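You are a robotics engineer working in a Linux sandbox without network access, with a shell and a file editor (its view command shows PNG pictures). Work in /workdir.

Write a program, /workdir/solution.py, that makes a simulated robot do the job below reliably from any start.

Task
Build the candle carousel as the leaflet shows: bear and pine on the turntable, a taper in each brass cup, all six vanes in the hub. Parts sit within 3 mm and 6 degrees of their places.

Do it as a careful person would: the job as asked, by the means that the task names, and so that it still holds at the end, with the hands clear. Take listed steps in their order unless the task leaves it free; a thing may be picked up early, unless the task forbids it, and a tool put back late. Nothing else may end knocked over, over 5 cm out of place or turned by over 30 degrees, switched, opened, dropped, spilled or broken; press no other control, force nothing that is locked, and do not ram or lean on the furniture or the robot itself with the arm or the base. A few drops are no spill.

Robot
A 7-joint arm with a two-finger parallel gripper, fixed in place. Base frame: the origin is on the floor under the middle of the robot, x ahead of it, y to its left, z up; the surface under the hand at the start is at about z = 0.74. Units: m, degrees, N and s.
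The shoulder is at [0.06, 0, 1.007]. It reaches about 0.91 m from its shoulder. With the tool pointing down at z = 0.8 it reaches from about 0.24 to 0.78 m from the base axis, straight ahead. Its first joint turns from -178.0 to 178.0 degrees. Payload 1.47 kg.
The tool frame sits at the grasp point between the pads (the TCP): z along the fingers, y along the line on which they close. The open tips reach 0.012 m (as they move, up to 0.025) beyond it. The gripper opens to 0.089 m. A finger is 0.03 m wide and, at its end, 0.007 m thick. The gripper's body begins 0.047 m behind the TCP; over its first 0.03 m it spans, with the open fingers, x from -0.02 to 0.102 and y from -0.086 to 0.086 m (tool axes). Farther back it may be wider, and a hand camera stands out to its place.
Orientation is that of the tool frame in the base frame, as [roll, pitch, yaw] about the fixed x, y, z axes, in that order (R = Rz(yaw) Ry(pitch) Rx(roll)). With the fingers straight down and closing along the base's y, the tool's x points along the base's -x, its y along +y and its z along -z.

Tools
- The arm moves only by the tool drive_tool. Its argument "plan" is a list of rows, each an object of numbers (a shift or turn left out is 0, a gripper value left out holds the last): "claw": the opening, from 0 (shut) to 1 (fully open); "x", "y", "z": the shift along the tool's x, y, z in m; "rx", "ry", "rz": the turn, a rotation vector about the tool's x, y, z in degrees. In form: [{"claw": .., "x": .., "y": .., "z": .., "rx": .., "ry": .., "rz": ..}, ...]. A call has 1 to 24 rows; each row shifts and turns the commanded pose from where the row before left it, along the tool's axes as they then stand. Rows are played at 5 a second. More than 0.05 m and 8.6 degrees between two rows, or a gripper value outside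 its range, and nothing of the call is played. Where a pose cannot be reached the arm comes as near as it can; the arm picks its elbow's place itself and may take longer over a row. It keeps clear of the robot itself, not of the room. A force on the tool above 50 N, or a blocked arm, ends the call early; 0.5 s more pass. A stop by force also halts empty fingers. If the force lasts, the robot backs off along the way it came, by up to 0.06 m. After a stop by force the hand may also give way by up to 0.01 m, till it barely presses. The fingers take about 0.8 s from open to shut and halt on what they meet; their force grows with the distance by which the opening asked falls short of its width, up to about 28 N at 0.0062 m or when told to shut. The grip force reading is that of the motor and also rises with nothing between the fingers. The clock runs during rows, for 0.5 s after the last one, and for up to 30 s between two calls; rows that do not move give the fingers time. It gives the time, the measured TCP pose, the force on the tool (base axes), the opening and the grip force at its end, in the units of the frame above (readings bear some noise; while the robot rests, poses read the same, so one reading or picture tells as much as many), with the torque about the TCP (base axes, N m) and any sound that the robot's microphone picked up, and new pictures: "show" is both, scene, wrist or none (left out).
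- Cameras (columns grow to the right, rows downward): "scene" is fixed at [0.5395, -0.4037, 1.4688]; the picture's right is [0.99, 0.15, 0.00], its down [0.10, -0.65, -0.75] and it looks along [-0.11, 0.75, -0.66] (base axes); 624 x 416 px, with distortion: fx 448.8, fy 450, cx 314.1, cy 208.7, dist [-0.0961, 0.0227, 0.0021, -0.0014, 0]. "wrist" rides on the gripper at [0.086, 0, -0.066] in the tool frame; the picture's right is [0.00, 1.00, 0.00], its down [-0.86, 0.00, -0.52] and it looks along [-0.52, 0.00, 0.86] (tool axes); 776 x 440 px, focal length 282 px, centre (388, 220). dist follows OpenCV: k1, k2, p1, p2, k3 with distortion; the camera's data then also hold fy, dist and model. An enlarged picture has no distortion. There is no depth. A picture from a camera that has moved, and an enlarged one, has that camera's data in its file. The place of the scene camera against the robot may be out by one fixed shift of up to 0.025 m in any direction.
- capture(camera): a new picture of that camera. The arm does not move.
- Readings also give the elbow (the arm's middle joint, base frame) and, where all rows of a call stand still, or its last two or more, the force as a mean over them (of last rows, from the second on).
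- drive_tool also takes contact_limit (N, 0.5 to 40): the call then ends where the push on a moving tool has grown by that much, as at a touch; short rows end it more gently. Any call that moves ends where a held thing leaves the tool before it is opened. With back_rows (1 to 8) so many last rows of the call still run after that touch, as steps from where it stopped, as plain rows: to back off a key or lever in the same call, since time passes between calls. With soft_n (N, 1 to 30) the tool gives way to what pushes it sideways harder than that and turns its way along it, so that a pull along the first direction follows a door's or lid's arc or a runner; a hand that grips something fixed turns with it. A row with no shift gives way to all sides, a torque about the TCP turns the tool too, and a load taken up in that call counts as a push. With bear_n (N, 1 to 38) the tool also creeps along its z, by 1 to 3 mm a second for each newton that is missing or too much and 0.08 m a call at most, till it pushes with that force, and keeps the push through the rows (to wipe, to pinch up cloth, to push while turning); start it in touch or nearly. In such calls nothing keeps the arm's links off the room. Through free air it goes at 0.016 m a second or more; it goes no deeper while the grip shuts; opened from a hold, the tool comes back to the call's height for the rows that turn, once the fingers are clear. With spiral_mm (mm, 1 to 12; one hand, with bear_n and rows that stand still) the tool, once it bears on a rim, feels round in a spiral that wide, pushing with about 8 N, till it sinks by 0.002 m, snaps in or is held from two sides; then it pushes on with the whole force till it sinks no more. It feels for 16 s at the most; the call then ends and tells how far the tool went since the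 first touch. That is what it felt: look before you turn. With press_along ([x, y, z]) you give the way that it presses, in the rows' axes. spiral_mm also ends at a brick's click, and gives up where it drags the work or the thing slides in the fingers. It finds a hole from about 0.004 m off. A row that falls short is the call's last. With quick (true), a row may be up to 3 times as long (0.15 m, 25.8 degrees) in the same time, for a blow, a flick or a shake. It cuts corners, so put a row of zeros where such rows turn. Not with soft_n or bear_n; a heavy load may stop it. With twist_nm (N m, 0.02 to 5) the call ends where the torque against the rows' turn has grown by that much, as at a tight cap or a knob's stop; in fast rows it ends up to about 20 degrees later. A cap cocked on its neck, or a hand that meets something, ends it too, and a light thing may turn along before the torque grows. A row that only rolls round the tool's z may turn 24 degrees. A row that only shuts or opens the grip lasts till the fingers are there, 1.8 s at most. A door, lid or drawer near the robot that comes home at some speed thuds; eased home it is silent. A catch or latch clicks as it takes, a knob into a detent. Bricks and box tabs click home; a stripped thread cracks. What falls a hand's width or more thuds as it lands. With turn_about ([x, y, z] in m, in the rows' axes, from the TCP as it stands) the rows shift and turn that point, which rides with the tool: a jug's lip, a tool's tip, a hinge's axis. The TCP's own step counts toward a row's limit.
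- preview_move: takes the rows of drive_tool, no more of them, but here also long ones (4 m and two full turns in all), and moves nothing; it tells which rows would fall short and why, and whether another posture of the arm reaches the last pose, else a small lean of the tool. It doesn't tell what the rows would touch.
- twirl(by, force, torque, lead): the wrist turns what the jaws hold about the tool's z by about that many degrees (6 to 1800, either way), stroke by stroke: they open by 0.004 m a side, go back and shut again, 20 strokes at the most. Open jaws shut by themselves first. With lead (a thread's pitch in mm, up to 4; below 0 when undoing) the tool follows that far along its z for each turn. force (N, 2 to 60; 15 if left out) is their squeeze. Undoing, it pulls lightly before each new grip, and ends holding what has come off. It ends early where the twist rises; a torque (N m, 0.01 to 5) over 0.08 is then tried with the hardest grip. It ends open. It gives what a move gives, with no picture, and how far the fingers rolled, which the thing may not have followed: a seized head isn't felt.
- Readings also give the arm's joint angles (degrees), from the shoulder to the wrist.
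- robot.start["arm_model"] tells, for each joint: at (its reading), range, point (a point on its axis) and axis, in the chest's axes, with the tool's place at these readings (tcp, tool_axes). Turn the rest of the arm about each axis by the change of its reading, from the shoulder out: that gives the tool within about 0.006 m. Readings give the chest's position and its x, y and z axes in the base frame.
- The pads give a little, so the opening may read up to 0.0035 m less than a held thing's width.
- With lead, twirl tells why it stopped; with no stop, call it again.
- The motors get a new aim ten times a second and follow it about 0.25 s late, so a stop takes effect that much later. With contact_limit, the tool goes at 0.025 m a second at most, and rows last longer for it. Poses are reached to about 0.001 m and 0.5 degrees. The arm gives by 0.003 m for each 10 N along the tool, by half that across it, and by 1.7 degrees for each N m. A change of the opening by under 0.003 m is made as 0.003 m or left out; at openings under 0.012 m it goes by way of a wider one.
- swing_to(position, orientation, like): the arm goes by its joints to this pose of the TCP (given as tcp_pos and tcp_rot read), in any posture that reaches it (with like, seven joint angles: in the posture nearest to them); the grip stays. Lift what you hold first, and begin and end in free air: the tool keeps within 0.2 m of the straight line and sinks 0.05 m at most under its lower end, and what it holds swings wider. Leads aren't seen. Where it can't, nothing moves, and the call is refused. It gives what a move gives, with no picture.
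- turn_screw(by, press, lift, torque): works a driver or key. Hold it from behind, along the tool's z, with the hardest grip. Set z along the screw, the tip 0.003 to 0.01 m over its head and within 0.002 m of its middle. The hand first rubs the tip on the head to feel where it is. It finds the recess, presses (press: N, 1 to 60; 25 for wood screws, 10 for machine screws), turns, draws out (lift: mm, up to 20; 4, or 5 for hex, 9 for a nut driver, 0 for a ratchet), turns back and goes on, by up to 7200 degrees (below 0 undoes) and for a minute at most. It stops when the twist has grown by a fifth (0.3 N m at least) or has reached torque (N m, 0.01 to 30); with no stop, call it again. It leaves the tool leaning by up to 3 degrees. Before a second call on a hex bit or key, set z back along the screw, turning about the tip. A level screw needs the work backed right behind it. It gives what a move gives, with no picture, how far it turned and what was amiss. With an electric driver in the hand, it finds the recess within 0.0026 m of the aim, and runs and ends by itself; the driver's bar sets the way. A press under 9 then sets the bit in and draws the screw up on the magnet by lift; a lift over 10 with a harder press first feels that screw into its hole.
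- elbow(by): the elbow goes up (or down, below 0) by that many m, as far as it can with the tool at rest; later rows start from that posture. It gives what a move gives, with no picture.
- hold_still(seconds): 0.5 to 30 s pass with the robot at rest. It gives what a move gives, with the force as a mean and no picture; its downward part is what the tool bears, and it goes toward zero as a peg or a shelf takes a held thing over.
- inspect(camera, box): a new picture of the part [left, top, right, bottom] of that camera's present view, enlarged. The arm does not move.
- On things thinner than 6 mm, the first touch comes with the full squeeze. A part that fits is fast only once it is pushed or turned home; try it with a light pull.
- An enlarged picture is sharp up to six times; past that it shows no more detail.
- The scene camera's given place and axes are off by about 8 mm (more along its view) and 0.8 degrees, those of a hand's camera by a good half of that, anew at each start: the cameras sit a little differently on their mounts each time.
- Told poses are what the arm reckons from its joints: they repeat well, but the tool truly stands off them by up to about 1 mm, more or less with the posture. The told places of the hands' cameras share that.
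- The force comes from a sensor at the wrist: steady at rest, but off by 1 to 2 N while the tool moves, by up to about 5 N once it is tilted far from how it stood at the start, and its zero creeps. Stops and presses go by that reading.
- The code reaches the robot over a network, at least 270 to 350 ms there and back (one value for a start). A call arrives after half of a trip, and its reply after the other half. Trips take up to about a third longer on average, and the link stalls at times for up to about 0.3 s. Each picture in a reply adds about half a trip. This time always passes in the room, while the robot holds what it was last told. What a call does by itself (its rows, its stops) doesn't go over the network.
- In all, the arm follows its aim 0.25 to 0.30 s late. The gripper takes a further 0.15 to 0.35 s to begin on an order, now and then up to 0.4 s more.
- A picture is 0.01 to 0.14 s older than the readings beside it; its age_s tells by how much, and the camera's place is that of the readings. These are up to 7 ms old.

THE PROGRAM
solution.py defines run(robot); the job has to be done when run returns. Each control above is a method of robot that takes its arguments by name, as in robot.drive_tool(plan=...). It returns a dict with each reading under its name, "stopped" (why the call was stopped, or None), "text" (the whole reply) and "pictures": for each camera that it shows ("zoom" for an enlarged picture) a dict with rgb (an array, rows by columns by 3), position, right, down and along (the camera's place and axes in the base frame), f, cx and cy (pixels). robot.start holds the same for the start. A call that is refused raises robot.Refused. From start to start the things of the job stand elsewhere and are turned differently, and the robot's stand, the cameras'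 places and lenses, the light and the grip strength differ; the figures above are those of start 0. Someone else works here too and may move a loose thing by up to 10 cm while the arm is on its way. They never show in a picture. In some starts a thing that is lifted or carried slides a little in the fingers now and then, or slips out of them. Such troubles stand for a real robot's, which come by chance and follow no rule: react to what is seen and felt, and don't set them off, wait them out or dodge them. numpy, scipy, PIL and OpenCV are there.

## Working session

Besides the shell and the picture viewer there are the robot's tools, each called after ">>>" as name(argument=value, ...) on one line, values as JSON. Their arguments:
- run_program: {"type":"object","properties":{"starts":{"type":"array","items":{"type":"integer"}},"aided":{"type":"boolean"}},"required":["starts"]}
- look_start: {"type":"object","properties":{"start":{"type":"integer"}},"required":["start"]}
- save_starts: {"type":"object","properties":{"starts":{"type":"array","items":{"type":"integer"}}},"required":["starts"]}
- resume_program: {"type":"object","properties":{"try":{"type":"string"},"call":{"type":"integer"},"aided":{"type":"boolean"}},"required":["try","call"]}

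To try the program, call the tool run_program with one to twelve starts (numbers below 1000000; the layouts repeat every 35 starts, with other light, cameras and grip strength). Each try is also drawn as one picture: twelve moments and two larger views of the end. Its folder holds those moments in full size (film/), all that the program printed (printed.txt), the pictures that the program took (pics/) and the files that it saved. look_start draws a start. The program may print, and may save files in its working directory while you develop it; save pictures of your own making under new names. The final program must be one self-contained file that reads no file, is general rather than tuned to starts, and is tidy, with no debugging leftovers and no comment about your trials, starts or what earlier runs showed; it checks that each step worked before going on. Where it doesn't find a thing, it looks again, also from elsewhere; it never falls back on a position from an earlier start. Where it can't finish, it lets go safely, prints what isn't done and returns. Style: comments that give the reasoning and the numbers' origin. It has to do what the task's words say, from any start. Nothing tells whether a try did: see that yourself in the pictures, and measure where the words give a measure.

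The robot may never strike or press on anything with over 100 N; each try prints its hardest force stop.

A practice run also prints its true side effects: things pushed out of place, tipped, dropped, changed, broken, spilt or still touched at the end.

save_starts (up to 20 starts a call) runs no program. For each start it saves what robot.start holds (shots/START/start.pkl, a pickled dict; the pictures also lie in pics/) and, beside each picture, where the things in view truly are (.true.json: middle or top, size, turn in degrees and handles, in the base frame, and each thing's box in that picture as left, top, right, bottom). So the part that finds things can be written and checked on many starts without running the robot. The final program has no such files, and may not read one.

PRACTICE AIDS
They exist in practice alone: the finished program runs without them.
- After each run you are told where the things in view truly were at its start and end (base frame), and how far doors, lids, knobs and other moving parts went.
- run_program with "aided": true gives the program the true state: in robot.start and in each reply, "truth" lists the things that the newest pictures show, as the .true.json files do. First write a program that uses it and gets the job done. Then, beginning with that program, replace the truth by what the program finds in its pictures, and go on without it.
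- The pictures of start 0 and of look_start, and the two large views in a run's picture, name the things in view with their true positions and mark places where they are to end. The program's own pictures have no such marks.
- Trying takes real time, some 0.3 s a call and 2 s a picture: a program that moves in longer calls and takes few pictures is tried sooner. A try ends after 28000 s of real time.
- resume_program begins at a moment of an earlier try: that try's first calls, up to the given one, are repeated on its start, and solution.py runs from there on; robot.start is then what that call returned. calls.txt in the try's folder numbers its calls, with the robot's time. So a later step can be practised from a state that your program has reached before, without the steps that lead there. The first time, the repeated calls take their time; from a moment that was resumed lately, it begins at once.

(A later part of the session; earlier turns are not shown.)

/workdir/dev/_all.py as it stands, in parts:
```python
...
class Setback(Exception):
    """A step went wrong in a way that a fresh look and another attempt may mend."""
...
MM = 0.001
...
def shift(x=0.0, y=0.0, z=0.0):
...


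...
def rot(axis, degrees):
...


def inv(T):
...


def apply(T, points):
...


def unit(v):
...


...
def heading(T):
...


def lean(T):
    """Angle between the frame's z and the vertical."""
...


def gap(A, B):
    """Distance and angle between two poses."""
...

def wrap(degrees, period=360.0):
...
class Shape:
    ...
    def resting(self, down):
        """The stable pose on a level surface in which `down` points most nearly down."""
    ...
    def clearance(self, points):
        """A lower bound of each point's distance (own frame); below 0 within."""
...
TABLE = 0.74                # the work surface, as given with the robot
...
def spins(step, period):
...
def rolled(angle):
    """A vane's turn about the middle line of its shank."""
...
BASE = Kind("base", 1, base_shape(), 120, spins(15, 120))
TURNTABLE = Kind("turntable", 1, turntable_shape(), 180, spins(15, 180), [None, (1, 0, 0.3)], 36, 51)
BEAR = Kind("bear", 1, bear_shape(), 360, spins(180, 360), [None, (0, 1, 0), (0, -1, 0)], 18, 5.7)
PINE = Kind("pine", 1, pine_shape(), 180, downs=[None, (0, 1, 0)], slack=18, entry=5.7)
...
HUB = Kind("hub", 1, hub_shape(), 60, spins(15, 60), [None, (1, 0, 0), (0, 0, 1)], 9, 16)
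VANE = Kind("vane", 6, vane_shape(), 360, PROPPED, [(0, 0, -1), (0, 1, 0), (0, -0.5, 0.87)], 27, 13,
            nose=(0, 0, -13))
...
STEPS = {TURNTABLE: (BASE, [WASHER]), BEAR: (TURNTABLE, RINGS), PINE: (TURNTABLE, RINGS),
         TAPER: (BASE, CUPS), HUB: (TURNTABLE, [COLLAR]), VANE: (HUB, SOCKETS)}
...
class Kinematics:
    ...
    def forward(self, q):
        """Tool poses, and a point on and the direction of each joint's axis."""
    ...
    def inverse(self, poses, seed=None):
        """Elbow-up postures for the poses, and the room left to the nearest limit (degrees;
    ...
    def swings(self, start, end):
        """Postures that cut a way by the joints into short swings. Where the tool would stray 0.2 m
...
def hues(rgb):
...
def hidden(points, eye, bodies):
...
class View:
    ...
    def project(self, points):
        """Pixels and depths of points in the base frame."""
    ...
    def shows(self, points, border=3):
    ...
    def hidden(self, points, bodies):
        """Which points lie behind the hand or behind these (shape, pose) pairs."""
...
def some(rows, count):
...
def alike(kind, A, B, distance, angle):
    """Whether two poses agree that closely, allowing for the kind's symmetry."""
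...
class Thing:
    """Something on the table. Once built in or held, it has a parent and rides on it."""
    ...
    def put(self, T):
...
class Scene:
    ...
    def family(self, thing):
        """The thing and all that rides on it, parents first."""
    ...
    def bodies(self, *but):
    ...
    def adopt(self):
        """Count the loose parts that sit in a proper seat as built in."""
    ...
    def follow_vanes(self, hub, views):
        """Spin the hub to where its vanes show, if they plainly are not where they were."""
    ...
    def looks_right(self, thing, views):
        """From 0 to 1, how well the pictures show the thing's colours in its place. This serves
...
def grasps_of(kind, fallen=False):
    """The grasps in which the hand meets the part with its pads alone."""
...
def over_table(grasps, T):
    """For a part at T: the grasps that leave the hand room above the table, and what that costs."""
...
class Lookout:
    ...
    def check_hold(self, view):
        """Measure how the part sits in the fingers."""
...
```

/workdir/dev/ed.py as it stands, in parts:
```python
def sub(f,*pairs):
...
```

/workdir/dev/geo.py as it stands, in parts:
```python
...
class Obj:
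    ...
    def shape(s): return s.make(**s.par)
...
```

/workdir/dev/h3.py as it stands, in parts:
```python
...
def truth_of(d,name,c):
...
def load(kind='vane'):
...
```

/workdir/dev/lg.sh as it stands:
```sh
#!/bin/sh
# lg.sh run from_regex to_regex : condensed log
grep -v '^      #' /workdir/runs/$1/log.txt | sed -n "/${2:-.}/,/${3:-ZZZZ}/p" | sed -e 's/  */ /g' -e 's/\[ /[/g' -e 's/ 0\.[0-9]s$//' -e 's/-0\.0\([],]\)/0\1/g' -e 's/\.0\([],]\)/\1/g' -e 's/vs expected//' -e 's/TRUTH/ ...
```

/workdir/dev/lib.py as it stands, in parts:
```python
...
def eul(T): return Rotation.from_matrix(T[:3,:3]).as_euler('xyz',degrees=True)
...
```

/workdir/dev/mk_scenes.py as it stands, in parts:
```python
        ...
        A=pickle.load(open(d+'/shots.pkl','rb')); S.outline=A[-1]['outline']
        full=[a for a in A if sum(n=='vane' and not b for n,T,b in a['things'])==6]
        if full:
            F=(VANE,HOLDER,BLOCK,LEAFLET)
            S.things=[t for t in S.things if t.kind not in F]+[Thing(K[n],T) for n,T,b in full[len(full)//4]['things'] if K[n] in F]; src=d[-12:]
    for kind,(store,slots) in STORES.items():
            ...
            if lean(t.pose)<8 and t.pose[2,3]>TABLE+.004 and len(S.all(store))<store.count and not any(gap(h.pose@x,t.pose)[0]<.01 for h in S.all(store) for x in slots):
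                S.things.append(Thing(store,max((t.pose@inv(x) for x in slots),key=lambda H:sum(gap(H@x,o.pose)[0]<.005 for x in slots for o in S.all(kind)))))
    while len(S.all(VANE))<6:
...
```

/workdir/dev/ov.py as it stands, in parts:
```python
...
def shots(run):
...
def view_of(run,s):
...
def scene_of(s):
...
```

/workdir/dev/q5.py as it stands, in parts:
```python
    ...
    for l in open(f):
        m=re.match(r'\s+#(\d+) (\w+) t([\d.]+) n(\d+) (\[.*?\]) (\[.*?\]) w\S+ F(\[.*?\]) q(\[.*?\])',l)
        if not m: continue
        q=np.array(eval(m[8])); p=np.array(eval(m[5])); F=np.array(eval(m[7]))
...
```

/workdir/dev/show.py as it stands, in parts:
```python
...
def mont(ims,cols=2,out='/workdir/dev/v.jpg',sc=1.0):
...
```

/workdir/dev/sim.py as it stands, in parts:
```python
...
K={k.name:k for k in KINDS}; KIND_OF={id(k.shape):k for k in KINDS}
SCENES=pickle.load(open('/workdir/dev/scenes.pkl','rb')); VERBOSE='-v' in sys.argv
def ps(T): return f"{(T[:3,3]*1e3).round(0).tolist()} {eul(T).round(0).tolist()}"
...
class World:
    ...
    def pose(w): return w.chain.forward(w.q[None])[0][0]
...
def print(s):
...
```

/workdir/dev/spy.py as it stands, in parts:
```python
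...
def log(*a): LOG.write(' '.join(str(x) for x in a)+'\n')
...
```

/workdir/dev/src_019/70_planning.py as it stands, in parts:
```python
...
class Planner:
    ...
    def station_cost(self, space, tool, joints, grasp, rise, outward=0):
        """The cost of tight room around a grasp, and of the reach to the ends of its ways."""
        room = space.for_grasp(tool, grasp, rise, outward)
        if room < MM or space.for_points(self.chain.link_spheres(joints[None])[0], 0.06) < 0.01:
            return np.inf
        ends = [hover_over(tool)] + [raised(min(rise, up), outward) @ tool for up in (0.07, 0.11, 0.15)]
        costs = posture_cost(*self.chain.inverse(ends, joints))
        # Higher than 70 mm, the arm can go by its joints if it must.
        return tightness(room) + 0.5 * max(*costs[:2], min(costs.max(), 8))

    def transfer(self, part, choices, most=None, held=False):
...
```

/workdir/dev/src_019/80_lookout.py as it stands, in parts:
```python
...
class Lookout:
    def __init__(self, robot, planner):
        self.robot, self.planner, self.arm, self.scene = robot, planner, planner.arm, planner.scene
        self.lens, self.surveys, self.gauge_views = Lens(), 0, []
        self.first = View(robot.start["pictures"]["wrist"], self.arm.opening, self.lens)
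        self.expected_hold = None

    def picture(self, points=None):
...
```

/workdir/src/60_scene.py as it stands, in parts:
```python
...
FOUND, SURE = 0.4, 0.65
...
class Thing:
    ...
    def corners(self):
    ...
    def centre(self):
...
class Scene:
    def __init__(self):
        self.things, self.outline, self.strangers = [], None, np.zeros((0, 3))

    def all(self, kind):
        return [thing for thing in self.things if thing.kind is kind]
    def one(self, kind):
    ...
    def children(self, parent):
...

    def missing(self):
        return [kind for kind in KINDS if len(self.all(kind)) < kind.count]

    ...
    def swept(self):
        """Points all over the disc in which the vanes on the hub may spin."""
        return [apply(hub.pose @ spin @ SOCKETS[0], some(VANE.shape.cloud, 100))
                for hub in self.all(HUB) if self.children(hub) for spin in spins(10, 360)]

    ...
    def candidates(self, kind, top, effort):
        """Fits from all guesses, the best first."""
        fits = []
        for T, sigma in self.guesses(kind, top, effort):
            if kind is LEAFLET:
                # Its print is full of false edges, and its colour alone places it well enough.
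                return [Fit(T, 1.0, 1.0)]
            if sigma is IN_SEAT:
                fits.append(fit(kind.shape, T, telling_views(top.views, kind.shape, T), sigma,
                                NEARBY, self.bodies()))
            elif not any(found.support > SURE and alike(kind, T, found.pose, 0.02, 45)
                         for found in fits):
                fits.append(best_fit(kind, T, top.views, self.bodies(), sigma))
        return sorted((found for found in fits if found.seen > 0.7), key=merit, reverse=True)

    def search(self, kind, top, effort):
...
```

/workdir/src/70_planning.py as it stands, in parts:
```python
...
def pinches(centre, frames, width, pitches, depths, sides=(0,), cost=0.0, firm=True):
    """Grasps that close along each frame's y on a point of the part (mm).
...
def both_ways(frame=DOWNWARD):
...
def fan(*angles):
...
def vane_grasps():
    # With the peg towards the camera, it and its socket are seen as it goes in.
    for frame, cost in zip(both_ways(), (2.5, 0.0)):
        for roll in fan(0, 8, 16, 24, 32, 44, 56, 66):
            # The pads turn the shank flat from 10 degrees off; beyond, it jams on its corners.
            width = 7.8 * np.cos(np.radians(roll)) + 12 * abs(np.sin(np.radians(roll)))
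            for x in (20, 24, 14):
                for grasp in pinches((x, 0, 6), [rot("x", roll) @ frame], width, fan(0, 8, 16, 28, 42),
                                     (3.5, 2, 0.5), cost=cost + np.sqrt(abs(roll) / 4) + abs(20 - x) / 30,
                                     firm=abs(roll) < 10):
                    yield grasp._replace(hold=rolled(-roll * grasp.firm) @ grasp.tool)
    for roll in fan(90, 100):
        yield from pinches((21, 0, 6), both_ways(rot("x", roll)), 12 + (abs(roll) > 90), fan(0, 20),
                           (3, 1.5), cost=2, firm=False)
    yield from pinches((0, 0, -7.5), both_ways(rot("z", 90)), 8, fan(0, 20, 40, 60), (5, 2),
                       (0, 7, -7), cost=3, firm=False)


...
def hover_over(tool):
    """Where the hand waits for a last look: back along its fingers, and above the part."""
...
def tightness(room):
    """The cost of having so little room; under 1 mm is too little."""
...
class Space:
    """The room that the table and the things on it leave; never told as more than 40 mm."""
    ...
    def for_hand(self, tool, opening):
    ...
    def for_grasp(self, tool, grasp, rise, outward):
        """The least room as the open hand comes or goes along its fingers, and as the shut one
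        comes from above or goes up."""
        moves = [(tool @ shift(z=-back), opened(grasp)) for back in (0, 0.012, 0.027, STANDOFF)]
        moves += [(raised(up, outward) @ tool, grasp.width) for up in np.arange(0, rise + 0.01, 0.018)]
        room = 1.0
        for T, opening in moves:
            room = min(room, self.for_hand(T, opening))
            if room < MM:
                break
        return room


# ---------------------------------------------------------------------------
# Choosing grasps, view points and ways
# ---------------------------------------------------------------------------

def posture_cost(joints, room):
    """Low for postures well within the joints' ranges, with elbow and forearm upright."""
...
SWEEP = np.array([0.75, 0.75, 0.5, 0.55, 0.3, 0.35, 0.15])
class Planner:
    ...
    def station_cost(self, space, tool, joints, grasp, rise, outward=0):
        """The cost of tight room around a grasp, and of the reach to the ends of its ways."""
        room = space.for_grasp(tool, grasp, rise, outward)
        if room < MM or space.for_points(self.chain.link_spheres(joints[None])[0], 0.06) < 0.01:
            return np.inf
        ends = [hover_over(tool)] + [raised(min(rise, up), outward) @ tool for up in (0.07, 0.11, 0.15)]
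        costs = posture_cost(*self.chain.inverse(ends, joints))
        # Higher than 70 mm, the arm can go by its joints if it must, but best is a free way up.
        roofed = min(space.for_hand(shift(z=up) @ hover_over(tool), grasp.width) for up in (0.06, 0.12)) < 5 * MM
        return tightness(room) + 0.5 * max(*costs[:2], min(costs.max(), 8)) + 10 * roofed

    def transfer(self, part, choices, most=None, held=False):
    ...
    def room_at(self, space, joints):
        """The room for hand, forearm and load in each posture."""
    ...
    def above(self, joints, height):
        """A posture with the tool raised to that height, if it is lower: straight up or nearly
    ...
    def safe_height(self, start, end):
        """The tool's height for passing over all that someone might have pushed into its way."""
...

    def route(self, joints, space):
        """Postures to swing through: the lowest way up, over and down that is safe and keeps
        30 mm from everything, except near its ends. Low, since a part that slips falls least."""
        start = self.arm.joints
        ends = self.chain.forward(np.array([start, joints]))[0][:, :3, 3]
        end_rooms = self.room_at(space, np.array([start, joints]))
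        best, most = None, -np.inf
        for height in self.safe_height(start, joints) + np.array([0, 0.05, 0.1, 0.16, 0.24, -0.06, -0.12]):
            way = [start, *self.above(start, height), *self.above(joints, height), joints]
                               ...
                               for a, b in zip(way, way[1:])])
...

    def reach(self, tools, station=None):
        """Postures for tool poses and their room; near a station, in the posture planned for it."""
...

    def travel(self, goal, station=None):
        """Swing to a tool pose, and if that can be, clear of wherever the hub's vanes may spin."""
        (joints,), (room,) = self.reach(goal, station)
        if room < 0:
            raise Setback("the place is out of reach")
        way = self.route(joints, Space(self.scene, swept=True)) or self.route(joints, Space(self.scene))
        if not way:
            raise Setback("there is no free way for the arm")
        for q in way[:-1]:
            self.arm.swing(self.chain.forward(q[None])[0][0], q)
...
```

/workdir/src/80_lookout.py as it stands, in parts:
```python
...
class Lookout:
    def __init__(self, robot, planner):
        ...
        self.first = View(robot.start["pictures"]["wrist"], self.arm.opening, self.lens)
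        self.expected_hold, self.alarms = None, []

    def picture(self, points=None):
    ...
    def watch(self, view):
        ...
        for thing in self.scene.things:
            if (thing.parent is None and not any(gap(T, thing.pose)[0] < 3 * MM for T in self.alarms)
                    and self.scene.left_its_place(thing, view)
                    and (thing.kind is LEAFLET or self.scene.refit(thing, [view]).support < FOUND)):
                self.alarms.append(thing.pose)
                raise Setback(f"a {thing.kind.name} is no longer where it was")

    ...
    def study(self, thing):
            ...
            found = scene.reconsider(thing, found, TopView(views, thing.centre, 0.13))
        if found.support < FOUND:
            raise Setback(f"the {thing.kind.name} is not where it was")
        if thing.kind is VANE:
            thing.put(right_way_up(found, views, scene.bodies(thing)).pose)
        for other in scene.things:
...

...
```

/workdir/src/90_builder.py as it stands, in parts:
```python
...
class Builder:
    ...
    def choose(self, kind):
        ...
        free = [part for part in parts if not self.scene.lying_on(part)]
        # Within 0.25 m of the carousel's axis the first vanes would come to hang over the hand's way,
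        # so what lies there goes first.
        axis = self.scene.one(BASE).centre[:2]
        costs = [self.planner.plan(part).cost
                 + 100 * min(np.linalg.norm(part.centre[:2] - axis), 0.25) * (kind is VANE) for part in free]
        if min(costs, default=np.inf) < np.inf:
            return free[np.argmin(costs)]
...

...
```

```bash
cd /workdir/dev && ./py - <<'EOF'
from lib import *
rng=np.random.default_rng(0)
for k in (VANE,BEAR,PINE,HUB,TURNTABLE):
    R={}
    for d in unit(rng.normal(size=(600,3))):
        T=k.shape.resting(d); e=eul(T); key=(round(e[0]/4)*4,round(e[1]/3)*3) if k in (VANE,BEAR,PINE) else round(lean(T)/3)*3; R.setdefault(key,[0,T]); R[key][0]+=1
    print(k.name,[(key,n,round(T[2,3]*1e3),len(over_table(grasps_of(k,lean(T)>45),shift(z=TABLE)@T))) for key,(n,T) in sorted(R.items(),key=lambda x:-x[1][0])[:12]])
EOF
grep -h "tilt" ../shots/12/pics/*scene*.true.json | head -0; python3 - <<'EOF'
import json,glob
for s in range(35):
    tr={}
    for f in glob.glob(f'/workdir/shots/{s}/pics/*.true.json'):
        d=json.load(open(f))
        for t in (d if isinstance(d,list) else d['things']): tr[t['name'],tuple(t['centre'])]=t
    print(s,[(t['tilt'],round(t['centre'][2]*1e3-740)) for t in tr.values() if t['name']=='carousel vane' and t['tilt'] not in (4,5,6)],end='; ')
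EOF
```

```text
vane [((0, -90), 149, 4, 119), ((-32, 9), 134, 13, 445), ((-120, 78), 97, 105, 441), ((-88, -9), 88, 5, 10), ((148, 6), 72, 16, 36), ((152, 6), 60, 16, 37)]
bear [((180, -6), 53, 44, 0), ((108, -3), 53, 16, 20), ((0, 0), 53, 0, 154), ((-108, -3), 47, 16, 20), ((-16, -57), 46, 11, 0), ((0, -90), 45, 18, 0), ((108, 0), 44, 16, 22), ((-20, 60), 41, 11, 0), ((16, -57), 40, 11, 0), ((20, 60), 38, 11, 0), ((180, 57), 37, 38, 0), ((180, 21), 34, 45, 0)]
pine [((0, 0), 78, 0, 112), ((180, -75), 75, 23, 0), ((180, 75), 75, 23, 0), ((-100, -12), 66, 15, 16), ((100, 12), 57, 15, 16), ((-100, 12), 54, 15, 16), ((100, -12), 53, 15, 16), ((-32, 69), 39, 13, 0), ((32, -69), 33, 13, 0), ((-32, -69), 26, 13, 0), ((32, 69), 25, 13, 0), ((0, 75), 10, 13, 0)]
hub [(90, 427, 28, 324), (180, 95, 18, 720), (0, 78, 0, 414)]
turntable [(111, 436, 57, 281), (0, 106, 0, 306), (180, 58, 151, 240)]
0 [(33, 7), (33, 7)]; 1 [(33, 7), (33, 7)]; 2 [(33, 7), (33, 7), (21, 9), (33, 7)]; 3 [(33, 7), (33, 7), (33, 7), (33, 7)]; 4 [(31, 11), (2, 16), (33, 7), (33, 7), (33, 7), (31, 11)]; 5 [(33, 7), (33, 7), (33, 7), (33, 7), (33, 7)]; 6 [(33, 7), (33, 7), (33, 7)]; 7 [(33, 7), (33, 7), (19, 11), (33, 7), (33, 7)]; 8 [(33, 7), (33, 7), (33, 7), (33, 7)]; 9 [(33, 7), (1, 17), (33, 7), (29, 9), (31, 11), (33, 7)]; 10 [(33, 7), (33, 7), (33, 7), (33, 7)]; 11 [(33, 7), (33, 7), (28, 6), (33, 7), (33, 7)]; 12 [(33, 7), (101, 14), (33, 7), (33, 7)]; 13 [(33, 7), (33, 7), (33, 7)]; 14 [(33, 7), (33, 7), (33, 7), (33, 7)]; 15 [(33, 7), (33, 7), (33, 7), (33, 7)]; 16 [(22, 9), (33, 7), (45, 9)]; 17 [(24, 10), (33, 7), (33, 7), (33, 7)]; 18 [(33, 7), (33, 7), (33, 7)]; 19 [(33, 7), (33, 7), (33, 7), (33, 7)]; 20 [(33, 7), (33, 7), (33, 7), (33, 7)]; 21 [(33, 7), (33, 7), (33, 7), (33, 7)]; 22 [(29, 12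), (41, 8), (33, 7), (33, 7)]; 23 [(29, 10), (33, 7), (33, 7), (2, 17), (33, 7), (33, 7)]; 24 [(33, 7), (33, 7)]; 25 [(33, 7), (33, 7), (33, 7), (33, 7), (31, 11)]; 26 [(33, 7), (33, 7), (33, 7), (33, 7)]; 27 [(33, 7), (33, 7), (33, 7), (33, 7), (33, 7)]; 28 [(47, 9), (33, 7), (33, 7), (33, 7), (33, 7)]; 29 [(33, 7), (33, 7), (33, 7), (33, 7)]; 30 [(33, 7), (33, 7), (33, 7), (90, 13), (33, 7)]; 31 [(33, 7), (33, 7), (33, 7), (31, 11), (33, 7), (33, 7)]; 32 [(33, 7), (33, 7), (33, 7), (33, 7), (33, 7), (42, 8)]; 33 [(33, 7), (39, 8), (33, 7), (33, 7), (33, 7)]; 34 [(33, 7), (33, 7), (33, 7), (31, 11), (33, 7)]; <sys>:0: UserWarning: Gimbal lock detected. Setting third angle to zero since it is not possible to uniquely determine all angles.
```

```bash
cd /workdir/dev && ./py - <<'EOF'
from ed import sub
s=open('/workdir/src/70_planning.py').read()
a=s.index('    def route(self, joints, space):'); b=s.index('    def reach(self, tools')
s=s[:a]+'''    def squeeze(self, way, space):
        """From 0 where a way keeps the room wanted, 30 mm and less near its ends, to 1 where it
        keeps only half of that."""
        steps = np.vstack([way[0]] + [np.linspace(a, b, 2 + int((np.abs(b - a) * SWEEP).max() / 0.02))[1:]
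                                      for a, b in zip(way, way[1:])])
        track, rooms = self.chain.forward(steps)[0][:, :3, 3], self.room_at(space, steps)
        away, ends = np.linalg.norm(track[:, None] - track[[0, -1]], axis=2), rooms[[0, -1]]
        wanted = np.minimum((ends - 0.3 * np.abs(ends) + 0.1 * away).min(1), 0.03)
        return max(0, ((wanted - rooms) / (np.maximum(wanted / 2, 0) + MM)).max())

    def roomiest(self, ways, space, swept):
        """The first of these ways that has its room, else the least squeezed, else None. If that
        can be, it also keeps clear of wherever the hub's vanes may spin."""
        best, least = None, np.inf
        for way in ways:
            squeeze = self.squeeze(way, space)
            if squeeze < 1 and len(swept.cloud) > len(space.cloud):
                squeeze = (squeeze + min(self.squeeze(way, swept), 1)) / 2
            if squeeze < min(least, 1):
                best, least = way, squeeze
            if least < 0.05:
                break
        return best

    def ways_up(self, joints, height):
        """Ways from a posture to that height: straight up, or first aside from under the carousel."""
        yield [joints, *self.above(joints, height)]
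        tool = self.chain.forward(joints[None])[0][0]
        for base in self.scene.all(BASE):
            away = unit((tool[:3, 3] - base.centre) * (1, 1, 0))
            steps, room = self.chain.inverse([shift(*apply(rot("z", angle), length * away)) @ tool
                                              for length in (0.05, 0.1, 0.15) for angle in fan(0, 55)], joints)
            yield from ([joints, step, *self.above(step, height)] for step in steps[room > 1])

    def route(self, joints):
        """Postures to swing through: the lowest way up, over and down that is safe. Low, since a part
        that slips falls least."""
        spaces = Space(self.scene), Space(self.scene, swept=True)

        def over(height):
            up, down = (self.roomiest(self.ways_up(end, height), *spaces) or [end]
                        for end in (self.arm.joints, joints))
            return up + down[::-1]

        heights = self.safe_height(self.arm.joints, joints) + np.array([0, 0.05, 0.1, 0.16, 0.24, -0.06, -0.12])
        way = self.roomiest(map(over, heights), *spaces)
        if way is None:
            raise Setback("there is no free way for the arm")
        return [q for a, b in zip(way, way[1:]) for q in self.chain.swings(a, b)]

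'''+s[b:]
open('/workdir/src/70_planning.py','w').write(s)
sub('src/70_planning.py','''        """Swing to a tool pose, and if that can be, clear of wherever the hub's vanes may spin."""
''','',
'''        way = self.route(joints, Space(self.scene, swept=True)) or self.route(joints, Space(self.scene))
        if not way:
            raise Setback("there is no free way for the arm")
        for q in way[:-1]:''','''        for q in self.route(joints)[:-1]:''',
'''        for roll in fan(0, 8, 16, 24, 32, 44, 56, 66):
            # The pads turn the shank flat from 10 degrees off; beyond, it jams on its corners.
            width = 7.8 * np.cos(np.radians(roll)) + 12 * abs(np.sin(np.radians(roll)))
            for x in (20, 24, 14):
                for grasp in pinches((x, 0, 6), [rot("x", roll) @ frame], width, fan(0, 8, 16, 28, 42),
                                     (3.5, 2, 0.5), cost=cost + np.sqrt(abs(roll) / 4) + abs(20 - x) / 30,
                                     firm=abs(roll) < 10):
                    yield grasp._replace(hold=rolled(-roll * grasp.firm) @ grasp.tool)
    for roll in fan(90, 100):
        yield from pinches((21, 0, 6), both_ways(rot("x", roll)), 12 + (abs(roll) > 90), fan(0, 20),
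                           (3, 1.5), cost=2, firm=False)
''','''        for roll, x in itertools.product(fan(0, 8, 16, 24, 32, 44, 56, 66, 80, 90, 100), (20, 24, 14)):
            # The pads turn the shank flat from 10 degrees off; beyond, it jams on its corners.
            width = np.abs(rot("x", roll)[1, 1:3]) @ (7.8, 12)
            askew = np.sqrt(abs(wrap(roll, 90)) / 4) + 1.5 * (abs(roll) > 45) + abs(20 - x) / 30
            for grasp in pinches((x, 0, 6), [rot("x", roll) @ frame], width, fan(0, 8, 16, 28, 42),
                                 (3.5, 2, 0.5), cost=cost + askew, firm=abs(roll) < 10):
                yield grasp._replace(hold=rolled(-roll * grasp.firm) @ grasp.tool)
''')
sub('src/60_scene.py','''                for hub in self.all(HUB) if self.children(hub) for spin in spins(10, 360)]''','''                for hub in self.all(HUB) if hub.parent for spin in spins(10, 360)]''',
'''Points all over the disc in which the vanes on the hub may spin.''','''Points all over the disc in which vanes on the hub may spin.''')
sub('src/90_builder.py','''        # Within 0.25 m of the carousel's axis the first vanes would come to hang over the hand's way,
        # so what lies there goes first.
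        axis = self.scene.one(BASE).centre[:2]
        costs = [self.planner.plan(part).cost
                 + 100 * min(np.linalg.norm(part.centre[:2] - axis), 0.25) * (kind is VANE) for part in free]
''','''        plans, swept = [self.planner.plan(part) for part in free], Space(self.scene, *free, swept=True)
        # What the hub's vanes will come to hang over goes first.
        costs = [plan.cost - 100 * bool(plan.grasp and swept.roofs(part.pose @ plan.grasp.tool, plan.grasp))
                 for part, plan in zip(free, plans)]
''')
sub('src/70_planning.py','''        # Higher than 70 mm, the arm can go by its joints if it must, but best is a free way up.
        roofed = min(space.for_hand(shift(z=up) @ hover_over(tool), grasp.width) for up in (0.06, 0.12)) < 5 * MM
        return tightness(room) + 0.5 * max(*costs[:2], min(costs.max(), 8)) + 10 * roofed
''','''        # Higher than 70 mm, the arm can go by its joints if it must.
        return tightness(room) + 0.5 * max(*costs[:2], min(costs.max(), 8)) + 10 * space.roofs(tool, grasp)
''','''        return room


# ----''','''        return room

    def roofs(self, tool, grasp):
        """Whether anything bars the straight way up from a grasp."""
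        return any(self.for_hand(shift(z=up) @ hover_over(tool), grasp.width) < 5 * MM for up in (0, 0.06, 0.12))


# ----''')
sub('dev/mk_scenes.py',"sum(gap(H@x,o.pose)[0]<.005 for x in slots for o in S.all(kind))","sum(gap(H@x,o.pose)[0]<.005 for x in slots for o in S.all(kind))-5*any(store.shape.clearance(apply(inv(H),o.cloud)).min()<-.002 for o in S.things if o is not t and not any(gap(H@x,o.pose)[0]<.005 for x in slots))",
"sum(n=='vane' and not b for n,T,b in a['things'])==6","sum(n=='vane' and not b and T[1,3]>-.5 for n,T,b in a['things'])==6")
EOF
./py mk_scenes.py | tr ';' '\n' | grep -c filled;  export OMP_NUM_THREADS=1 OPENBLAS_NUM_THREADS=1; (timeout 560 ./py sim.py -x 4 8 9 17 > s0.txt &  timeout 560 ./py sim.py -x 12 27 32 23 > s1.txt; wait); cat s0.txt s1.txt | cut -c1-170
```

```text
8
4 FAIL ENDLESS calls31 pics13 relays0 mv0 sl0 sb0 q2:-31 1s HAND swing vane@31
8 OK calls499 pics167 relays1 mv0 sl0 sb0 q2:-21 120s
9 OK calls516 pics173 relays2 mv0 sl0 sb0 q2:-45 113s
17 OK calls544 pics173 relays2 mv0 sl0 sb0 q2:-44 96s
12 OK calls588 pics189 relays4 mv0 sl0 sb0 q2:-49 165s
27 OK calls505 pics169 relays1 mv0 sl0 sb0 q2:-25 104s
32 OK calls502 pics167 relays1 mv0 sl0 sb0 q2:-19 108s
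```

```bash
cd /workdir/dev && sleep 60; cat s1.txt | tail -1; ./py - <<'EOF'
from sim import *
for n in range(35):
    for k,T in SCENES[n][0]:
        if k=='vane' and (T[2,3]>.77 or T[2,3]<.742 or np.hypot(*T[:2,3])>.85): builtins.print(n,ps(T))
EOF
W=200 ./lg.sh 019_start109 | grep -m8 'search vane'
```

```text
32 OK calls502 pics167 relays1 mv0 sl0 sb0 q2:-19 108s
4 [474.0, 33.0, 921.0] [1.0, 3.0, 67.0]
4 [479.0, -1.0, 921.0] [-0.0, 4.0, -53.0]
4 [447.0, 12.0, 921.0] [0.0, 3.0, -173.0]
4 [459.0, -3.0, 921.0] [-0.0, 4.0, -113.0]
4 [455.0, 30.0, 920.0] [-0.0, 3.0, 128.0]
10 [781.0, 385.0, 753.0] [-34.0, 9.0, -55.0]
 search vane holder effort0 +1 3s ['[388.2,-176,740.1] [0,0,-96.6]']
 search vane holder effort0 +1 3s ['[378.2,200.3,740.3] [0,0,93.4]']
 search vane effort0 +5 4s ['[488.6,314.9,754.2] [-33.7,5,-120]','[589.4,-105.9,753.5] [-33.1,8.8,-89.8]','[482.1,-282.2,753.6] [-35.2,3.5,113.6]','[308.5,-232,755.7] [-29,10.2,-82]','[535.7,363.7,753
 search vane effort0 +0 4s []
 search vane effort2 +1 7s ['[959.3,-677,742.2] [-105.8,-14,86.4]']
 search vane effort0 +0 4s []
 search vane effort2 +0 8s []
 search vane effort0 +0 0s []
```

```bash
cd /workdir/dev && ./py - <<'EOF'
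from ed import sub
sub('dev/mk_scenes.py',"sum(n=='vane' and not b and T[1,3]>-.5 for n,T,b in a['things'])==6","sum(n=='vane' and not b and T[2,3]<.8 for n,T,b in a['things'])==6","if K[n] in F]; src","if K[n] in F and T[1,3]>-.5]; src")
sub('src/60_scene.py','''        self.things, self.outline, self.strangers = [], None, np.zeros((0, 3))
''','''        self.things, self.outline, self.strangers = [], None, np.zeros((0, 3))
        self.doubted = []  # (kind, pose) that a close look did not bear out
''','''    def missing(self):''','''    def in_doubt(self, kind, T):
        return any(other is kind and alike(kind, T, place, 0.01, 20) for other, place in self.doubted)

    def missing(self):''',
'''        return sorted((found for found in fits if found.seen > 0.7), key=merit, reverse=True)
''','''        # No part that the arm is to take lies a metre from it.
        return sorted((found for found in fits if found.seen > 0.7
                       and (kind not in STEPS or np.linalg.norm(found.pose[:2, 3]) < 1.05)
                       and (found.support > SURE or not self.in_doubt(kind, found.pose))), key=merit, reverse=True)
''')
sub('src/80_lookout.py','''        self.expected_hold, self.alarms = None, []
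''','''        self.expected_hold = None
''','''            if (thing.parent is None and not any(gap(T, thing.pose)[0] < 3 * MM for T in self.alarms)
''','''            if (thing.parent is None and not self.scene.in_doubt(thing.kind, thing.pose)
''','''                self.alarms.append(thing.pose)
''','''                self.scene.doubted.append((thing.kind, thing.pose))
''','''        if found.support < FOUND:
            raise Setback(f"the {thing.kind.name} is not where it was")
''','''        if found.support < FOUND:
            scene.doubted.append((thing.kind, thing.pose))
            raise Setback(f"the {thing.kind.name} is not where it was")
''')
EOF
./py mk_scenes.py | tr ';' '\n' | grep ' 4 ';  export OMP_NUM_THREADS=1 OPENBLAS_NUM_THREADS=1; nohup ./py sim.py -v 23 > s0.txt 2>&1 &
cd /workdir/dev; export OMP_NUM_THREADS=1 OPENBLAS_NUM_THREADS=1; nohup ./py sim.py -t 1 39 40 41 42 43 44 45 46 47 48 49 50 51 52 > s1.txt 2>&1 &
sleep 300; cd /workdir/dev; grep -v '^   plan ' s0.txt | cut -c1-150 | tail -42
```

```text
 4 filled 18
   plan* bear [230.0, 672.0, 780.0] [0.0, -0.0, 103.0] cost 1.5 0s [-18.0, 0.0, 47.0] [-180.0, 30.0, 180.0] seat
bear built 114
   plan* pine [334.0, 637.0, 780.0] [-0.0, -0.0, 8.0] cost 0.1 0s [-17.0, -0.0, 45.0] [-180.0, 40.0, -180.0] seat
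pine built 147
   plan* taper [691.0, 6.0, 800.0] [0.0, -0.0, -44.0] cost 0.0 0s [1.0, 1.0, 75.0] [179.0, -1.0, -100.0] seat
taper built 180
   plan* taper [652.0, -34.0, 801.0] [-0.0, 0.0, -44.0] cost 0.0 0s [-0.0, -0.0, 75.0] [180.0, 0.0, 160.0] seat
taper built 213
   plan* taper [729.0, 45.0, 800.0] [0.0, -0.0, -44.0] cost 0.0 0s [-1.0, 0.0, 75.0] [180.0, 0.0, 120.0] seat
taper built 246
   plan* hub [793.0, -55.0, 780.0] [-0.0, -0.0, 82.0] cost 0.0 0s [1.0, -2.0, 30.0] [180.0, -15.0, -80.0] seat
hub built 274
   plan* vane [592.0, 380.0, 805.0] [-32.0, 9.0, -49.0] cost 9.4 2s [17.0, -9.0, 25.0] [156.0, 8.0, 176.0] TABLE
vane NOT built 301
   plan* vane [74.0, 664.0, 806.0] [-32.0, 9.0, -61.0] cost 0.8 0s [20.0, -3.0, 30.0] [172.0, -0.0, -180.0] seat
vane built 328
   plan* vane [485.0, 503.0, 805.0] [-32.0, 9.0, -41.0] cost 9.4 1s [17.0, -8.0, 26.0] [156.0, 7.0, 177.0] TABLE
vane NOT built 353
   plan* vane [76.0, 666.0, 805.0] [-24.0, 9.0, -63.0] cost 0.1 0s [20.0, -0.0, 30.0] [-180.0, -0.0, 180.0] seat
vane built 378
   plan* vane [402.0, 604.0, 805.0] [-32.0, 9.0, -79.0] cost 9.4 1s [17.0, -13.0, 27.0] [148.0, 7.0, 176.0] TABLE
vane NOT built 403
   plan* vane [74.0, 665.0, 805.0] [-24.0, 9.0, -61.0] cost 0.1 0s [21.0, 1.0, 30.0] [-180.0, -0.0, -180.0] seat
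vane built 428
   plan* vane [203.0, 512.0, 805.0] [-32.0, 8.0, -163.0] cost 9.4 2s [16.0, -19.0, 19.0] [124.0, 4.0, 174.0] TABLE
vane NOT built 449
   plan* vane [94.0, 625.0, 805.0] [-32.0, 9.0, -62.0] cost 0.3 0s [14.0, -1.0, 30.0] [-180.0, 0.0, 180.0] seat
vane built 474
   plan* vane [205.0, 477.0, 808.0] [151.0, 5.0, 49.0] cost 22.3 2s [0.0, -10.0, -30.0] [0.0, 40.0, 90.0] TABLE
vane NOT built 501
   plan* vane [228.0, 534.0, 798.0] [-90.0, -10.0, -167.0] cost 10.7 1s [20.0, -24.0, 6.0] [90.0, -0.0, 180.0] TABLE
vane NOT built 529
   plan* vane [128.0, 520.0, 805.0] [-32.0, 9.0, -1.0] cost 0.6 0s [20.0, -3.0, 30.0] [172.0, -0.0, 180.0] seat
vane built 560
   plan* vane [447.0, 543.0, 809.0] [151.0, 5.0, 105.0] cost 24.9 2s [0.0, -7.0, -30.0] [1.0, 0.0, -90.0] TABLE
vane NOT built 587
   plan* vane [192.0, 569.0, 797.0] [-90.0, -10.0, -106.0] cost 10.5 1s [20.0, -25.0, 6.0] [90.0, -0.0, 180.0] TABLE
vane NOT built 613
   plan* vane [128.0, 523.0, 805.0] [-24.0, 9.0, -5.0] cost 0.2 0s [20.0, -0.0, 30.0] [-180.0, -0.0, 180.0] seat
vane built 647
The carousel is built. 655
23 OK calls655 pics209 relays8 mv0 sl0 sb0 q2:-21 259s
```

```bash
cd /workdir/dev && cat h1.py h3.py h4.py | cut -c1-260
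```

```text
# dataset of held-part pictures
from ov import *
import re
D=[]
for run in sorted(os.listdir('/workdir/runs')):
    if run[:3] not in sys.argv[1:]: continue
    A=shots(run); hold=0; last=None
    for n,s in sorted(A.items()):
        if not s['load']: last=None; continue
        if last is None: hold+=1; first=s['load'][2]
        last=n
        D.append(dict(s,run=run,hold=hold,first=first))
pickle.dump(D,open('held.pkl','wb'))
import collections; print(collections.Counter(d['load'][0] for d in D), len({(d['run'],d['hold']) for d in D if d['load'][0]=='vane'}))
from ov import *
import lib
@functools.lru_cache(64)
def open_hand(opening_mm):
    boxes = hand_boxes(opening_mm * MM)[:6] + MM * np.array([(-0.7, 0, 0), (0.7, 0.7, 0.7)])
    boxes[:, 0, 2] = np.maximum(boxes[:, 0, 2], -70 * MM)
    boxes[3:5, 0, 1] = min(opening_mm / 2, 8) * MM
    shape = Shape("black")
    for corners in box_corners(boxes):
        shape.add_solid(corners / MM)
    return shape.done(0)
def truth_of(d,name,c):
    t=[t for t in d['truth'] if name in t['name']]
    return min(t,key=lambda t:np.linalg.norm(c-t['centre'])) if t else None
def load(kind='vane'):
    D=[d for d in pickle.load(open('held.pkl','rb')) if d['load'][0]==kind]
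    ALL=pickle.load(open('held.pkl','rb')); off={}
    for run in {d['run'] for d in D}:
        o=[]
        for d in ALL:
            if d['run']==run:
                T=[T for n,T,_ in d['things'] if n=='base'][0]; c=apply(T,BASE.shape.centre); t=truth_of(d,'base',c)
                if t: o.append(c-t['centre'])
        off[run]=np.median(o,0)
    for d in D: d['off']=off[d['run']]
    return D
def est(d,v,others,variant,kind=VANE):
    tool=v.tool; expected=tool@d['first']; shape=kind.shape
    plumb = tool @ rot("y", np.degrees(np.arctan2(-tool[2, 0], -tool[2, 2])))
    if variant>0: v.own=[(open_hand(round(d['opening']/MM*2)/2),tool)]
    F=lambda T,sig,reach=NEARBY: fit(shape,T,[v],sig,reach,others,plumb)
    if variant>=5:
        plumb=pose(plumb[:3,:3],apply(tool,(0,0,fingertip(d['opening'])-5*MM)))
        ax=expected@shift(z=6*MM)
        starts=[ax@rot('x',r)@inv(ax)@expected for r in (0,8,-8)]
        sig={5:(1,.3,2,4,5,1),6:(.6,.3,2,4,5,1),7:(.6,.3,1.2,4,4,1),8:(.6,.3,2,3,3,.7)}[variant]
        return max((F(T,sig,(6,4,2.5,1.5,1,.8)) for T in starts[:1+2*(d['opening']>8.2*MM)]),key=merit)
    if variant<2: return max((F(shift(*sag*MM*plumb[:3,2])@expected,IN_HAND) for sag in (0,3,6)),key=merit)
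    if variant==2: return max((F(shift(*sag*MM*plumb[:3,2])@expected,(1.5,.4,3,3,5,1)) for sag in (0,3,6)),key=merit)
    if variant==3: return F(expected,(1.5,.4,3,3,5,1),(6,4,2.5,1.5,1,.8))
    if variant==4: return max((F(shift(*sag*MM*plumb[:3,2])@expected,(1,.4,3,3,5,1),(4,2.5,1.5,1,.8)) for sag in (0,4)),key=merit)
if __name__=='__main__':
    D=load(); R={int(k):[] for k in sys.argv[1:]}
    for d in D:
        v=view_of(d['run'],d); others=scene_of(d).bodies(); own=v.own
        for k in R:
            v.own=list(own); v.cache.pop('fingers',None); f=est(d,v,others,k); c=apply(f.pose,VANE.shape.centre); t=truth_of(d,'carousel vane',c)
            if t is None or np.linalg.norm(c-t['centre'])>.03: continue
            R[k].append(dict(run=d['run'],n=d['n'],hold=d['hold'],fwd=inv(d['first'])[0,0]<0,s=f.support,seen=f.seen,e=f.pose[:3,:3].T@(c-t['centre']-d['off'])*1e3,tilt=lean(f.pose)-t['tilt'],local=inv(v.tool)@f.pose,first=d['first']))
    for k,r in R.items():
        pickle.dump(r,open(f'h3_{k}.pkl','wb'))
        for fwd in (True,False):
            q=[x for x in r if x['fwd']==fwd]; e=np.array([x['e'] for x in q]); ti=np.array([x['tilt'] for x in q])
            sc=[]
            for key in {(x['run'],x['hold']) for x in q}:
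                N=np.array([apply(x['local'],VANE.nose) for x in q if (x['run'],x['hold'])==key])*1e3
                if len(N)>2: sc+=list(np.linalg.norm(N-np.median(N,0),axis=1))
            print(k,'fwd' if fwd else 'rev',len(q),'s %.2f'%np.median([x['s'] for x in q]),'bias',np.median(e,0),'|e| p50/90/98',np.percentile(np.abs(e-np.median(e,0)),(50,90,98),axis=0).T.round(1).tolist(),'tilt',np.percentile(np.abs(ti),(50,90,98)),'nose sca
from h3 import *
D={(d['run'],d['n']):d for d in load()}; r=[x for x in pickle.load(open(f'h3_{sys.argv[1]}.pkl','rb')) if x['fwd']]
r.sort(key=lambda x:-max(abs(x['tilt'])/3,np.abs(x['e']).max()/1.5)); seen=set(); ims=[]
for x in r:
    if (x['run'],x['hold']) in seen: continue
    seen.add((x['run'],x['hold'])); d=D[x['run'],x['n']]
    v=view_of(d['run'],d); T=v.tool@x['local']; C=inv(x['first'])@x['local']
    print(x['run'],x['n'],'s%.2f'%x['s'],'e',x['e'],'tilt %.1f/%.0f'%(lean(T),lean(T)-x['tilt']),'w%.1f'%(d['opening']*1e3),'grasp',inv(x['first'])[:3,3]*1e3,'change',C[:3,3]*1e3,eul(C))
    px=v.project(apply(T,VANE.shape.corners))[0]; c=(px.min(0)+px.max(0))/2; h=np.ptp(px[:,1])*.55
    im=v.rgb[:,:,::-1].copy(); M=np.array([[380/h,0,95-c[0]*380/h],[0,380/h,380-c[1]*380/h]])
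    im=cv2.warpAffine(im,M,(190,760),flags=cv2.INTER_CUBIC)
    v.own=[(open_hand(round(d['opening']/MM*2)/2),v.tool)]; e=Edges(VANE.shape,T,v,.001)
    for p in e.pixels@M[:,:2].T+M[:,2]: cv2.circle(im,(int(p[0]*16),int(p[1]*16)),10,(255,0,255),-1,cv2.LINE_AA,4)
    ims.append(im)
    if len(ims)==8: break
mont(ims,8,'v.jpg')
```

```bash
cd /workdir/dev && cat > h6.py <<'EOF'
# the present check_hold and looks_right / follow_vanes on saved pictures
from h3 import *
class A: pass
R=[]
for d in load():
    v=view_of(d['run'],d); L=Lookout.__new__(Lookout); L.scene=scene_of(d); L.arm=A(); L.arm.pose=v.tool; L.arm.opening=d['opening']; L.arm.wait=lambda:0
    p=L.arm.load=Thing(VANE,d['first']); p.parent=L.arm; L.expected_hold=d['first']
    try: L.check_hold(v)
    except Setback: print('setback',d['run'],d['n']); continue
    c=p.centre; t=truth_of(d,'carousel vane',c)
    if t is None or np.linalg.norm(c-t['centre'])>.03: continue
    R.append(dict(run=d['run'],n=d['n'],hold=d['hold'],fwd=inv(d['first'])[0,0]<0,e=p.pose[:3,:3].T@(c-t['centre']-d['off'])*1e3,tilt=lean(p.pose)-t['tilt'],local=p.local))
for fwd in (True,False):
    q=[x for x in R if x['fwd']==fwd]; e=np.array([x['e'] for x in q]); ti=np.array([x['tilt'] for x in q]); sc=[]
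    for key in {(x['run'],x['hold']) for x in q}:
        N=np.array([apply(x['local'],VANE.nose) for x in q if (x['run'],x['hold'])==key])*1e3
        if len(N)>2: sc+=list(np.linalg.norm(N-np.median(N,0),axis=1))
    print('fwd' if fwd else 'rev',len(q),'bias',np.median(e,0),'|e| p50/90/98',np.percentile(np.abs(e-np.median(e,0)),(50,90,98),axis=0).T.round(1).tolist(),'tilt',np.percentile(np.abs(ti),(50,90,98)),'nose',np.percentile(sc,(50,90,98)))
EOF
cat > h7.py <<'EOF'
from ov import *
import re
for run in sys.argv[1:]:
    A=shots(run); txt=open(f'/workdir/runs/{run}/log.txt').read(); ns=sorted(A)
    for m in list(re.finditer(r'AUDIT\n\s+#(\d+)',txt))[:2]:
        k=[n for n in ns if n>int(m[1])]; s=A[k[min(3,len(k)-1)]]; views=[view_of(run,A[n]) for n in k[:3]]; S=scene_of(s); S.adopt()
        if not S.one(BASE): continue
        out=[]
        for p in S.family(S.one(BASE))[1:]:
            T=p.pose; a=S.looks_right(p,views); p.put(shift(.02,.02)@T if p.kind is not VANE else S.one(HUB).pose@rot('z',30)@p.local); b=S.looks_right(p,views); p.put(T)
            out.append(f'{p.kind.name[:3]} {a:.2f}/{b:.2f}')
        h=S.one(HUB)
        if h and S.children(h):
            T=h.pose
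            for a in (0,10,28,-45):
                h.put(T@rot('z',a)); S.follow_vanes(h,views); out.append(f'spin{a}->{heading(inv(T)@h.pose):.0f}')
        print(run,k[0],*out)
EOF
export OMP_NUM_THREADS=1; ./py h6.py; ./py h7.py 019_start106 019_start109 019_start121 019_start127 019_start114 018_start45 018_start47; cat s1.txt
```

```text
fwd 267 bias [-0.1  0.  -0.2] |e| p50/90/98 [[0.3, 1.0, 1.5], [0.3, 0.8, 1.3], [0.4, 1.2, 1.8]] tilt [0.6 1.6 3.3] nose [0.1 0.5 1.5]
rev 52 bias [ 0.3 -0.1  0. ] |e| p50/90/98 [[0.2, 0.4, 1.2], [0.5, 0.8, 0.8], [0.3, 0.7, 1.3]] tilt [0.5 0.8 0.8] nose [0.1 0.3 1.5]
019_start106 505 tur 0.95/0.91 bea 0.54/0.29 pin 0.33/0.28 hub 0.78/0.41 van 0.97/0.26 van 0.98/0.24 van 0.97/0.29 van 0.96/0.14 van 0.97/0.06 van 0.97/0.15 tap 0.97/0.06 tap 0.96/0.35 tap 0.92/0.09 spin0->0 spin10->2 spin28->0 spin-45->-61
019_start109 536 tur 0.93/0.74 bea 0.76/0.21 pin 0.52/0.11 hub 0.90/0.29 van 0.97/0.49 van 0.98/0.10 van 0.94/0.02 van 0.95/0.24 tap 0.96/0.19 tap 0.88/0.06 tap 0.93/0.16 spin0->-0 spin10->2 spin28->-0 spin-45->-1
019_start109 710 tur 0.93/0.72 bea 0.24/0.23 pin 0.62/0.08 hub 0.55/0.33 van 0.14/0.98 van 0.19/0.05 van 0.20/0.97 van 0.23/0.98 van 0.18/0.96 tap 0.72/0.04 tap 0.49/0.04 tap 0.63/0.06 spin0->-32 spin10->-30 spin28->-32 spin-45->-29
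019_start121 73
019_start121 123
019_start127 156 tur 0.97/0.91
019_start127 610 tur 0.93/0.80 bea 0.21/0.19 pin 0.53/0.29 hub 0.79/0.35 van 0.97/0.16 van 0.98/0.35 van 0.97/0.06 van 0.91/0.11 van 0.96/0.18 van 0.98/0.25 tap 0.97/0.07 tap 0.96/0.37 tap 0.96/0.10 spin0->-0 spin10->-2 spin28->-0 spin-45->-61
019_start114 557 tur 0.96/0.76 bea 0.60/0.29 pin 0.30/0.20 hub 0.79/0.56 van 0.98/0.05 van 0.98/0.21 van 0.96/0.27 van 0.97/0.22 van 0.96/0.22 tap 0.69/0.26 tap 0.92/0.13 tap 0.84/0.07 spin0->-0 spin10->-2 spin28->-0 spin-45->-1
019_start114 604 tur 0.95/0.83 bea 0.52/0.22 pin 0.47/0.29 hub 0.91/0.51 van 0.97/0.25 van 0.97/0.26 van 0.95/0.18 van 0.94/0.41 van 0.93/0.19 tap 0.93/0.15 tap 0.95/0.14 tap 0.95/0.37 spin0->-0 spin10->2 spin28->-0 spin-45->3
018_start45 193 tur 0.97/0.85 bea 0.61/0.23 pin 0.66/0.28
018_start45 372 tur 0.95/0.87 bea 0.43/0.21 pin 0.77/0.36 hub 0.90/0.53 tap 0.97/0.14 tap 0.97/0.10 tap 0.96/0.42
018_start47 134 tur 0.97/0.91
018_start47 244 tur 0.97/0.89 bea 0.51/0.37
39 OK calls535 pics185 relays2 mv0 sl0 sb1 q2:-31 115s the fingers did not shut on the turntable@63
40 FAIL Not built in: hub, vane. calls1283 pics437 relays4 mv2 sl2 sb14 q2:-22 131s no loose hub is to be seen@577
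```

```bash
cd /workdir/dev && cat > h8.py <<'EOF'
from ov import *
import re
np.set_printoptions(precision=2)
ims=[]
for run,m in (('019_start106',505),('019_start109',536),('019_start109',710),('019_start127',610),('019_start114',557),('018_start45',372)):
    A=shots(run); k=[n for n in sorted(A) if n>=m]; s=A[k[min(3,len(k)-1)]]; views=[view_of(run,A[n]) for n in k[:3]]; S=scene_of(s); S.adopt()
    for kind in (BEAR,PINE):
        p=S.one(kind); sh=kind.shape; P=apply(p.pose,some(sh.core[sh.cloud_colours!=1],200)); H=[]
        for v in views:
            seen=v.shows(P)&~v.hidden(P,S.bodies(p)); H.append(hues(v.rgb[tuple(v.project(P[seen])[0][:,::-1].round().astype(int).T)])-v.lens.table_hue)
        H=np.vstack(H); print(run,m,kind.name,len(H),np.percentile(H,(15,50,85),axis=0).T.round(2).tolist())
    v=views[1]; c=v.project(S.one(TURNTABLE).pose[:3,3])[0].astype(int); ims.append(cv2.resize(cv2.getRectSubPix(v.rgb[:,:,::-1].copy(),(200,200),(float(c[0]),float(c[1]-20))),None,fx=1.6,fy=1.6))
mont(ims,3,'v.jpg')
EOF
./py h8.py
```

```text
019_start106 505 bear 114 [[0.3, 0.42, 0.68], [0.06, 0.14, 0.22], [-1.35, -1.03, -0.6]]
019_start106 505 pine 380 [[-0.25, -0.0, 0.22], [-0.33, -0.2, -0.1], [-0.96, -0.73, -0.24]]
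019_start109 536 bear 221 [[0.24, 0.31, 0.47], [-0.01, 0.18, 0.25], [-1.42, -0.96, -0.78]]
019_start109 536 pine 400 [[-0.27, -0.16, 0.21], [-0.24, -0.18, -0.12], [-0.64, -0.46, -0.2]]
019_start109 710 bear 509 [[0.32, 0.38, 0.47], [-0.23, -0.13, 0.11], [-1.46, -0.15, 0.58]]
019_start109 710 pine 224 [[-0.3, -0.24, 0.02], [-0.29, -0.2, -0.15], [-1.1, -0.69, -0.6]]
019_start127 610 bear 167 [[0.38, 0.48, 0.65], [-0.26, -0.08, 0.19], [-1.74, -1.52, -0.84]]
019_start127 610 pine 454 [[-0.24, -0.14, 0.19], [-0.26, -0.19, -0.11], [-0.66, -0.55, -0.45]]
019_start114 557 bear 299 [[0.25, 0.38, 0.44], [-0.16, 0.06, 0.21], [-0.91, -0.58, 0.1]]
019_start114 557 pine 114 [[-0.17, 0.22, 0.36], [-0.33, -0.22, -0.08], [-0.61, -0.45, 0.49]]
018_start45 372 bear 453 [[0.26, 0.45, 0.49], [-0.07, 0.07, 0.23], [-1.34, -1.13, -0.55]]
018_start45 372 pine 367 [[-0.31, -0.26, -0.09], [-0.18, -0.14, -0.11], [-0.52, -0.35, -0.27]]
```

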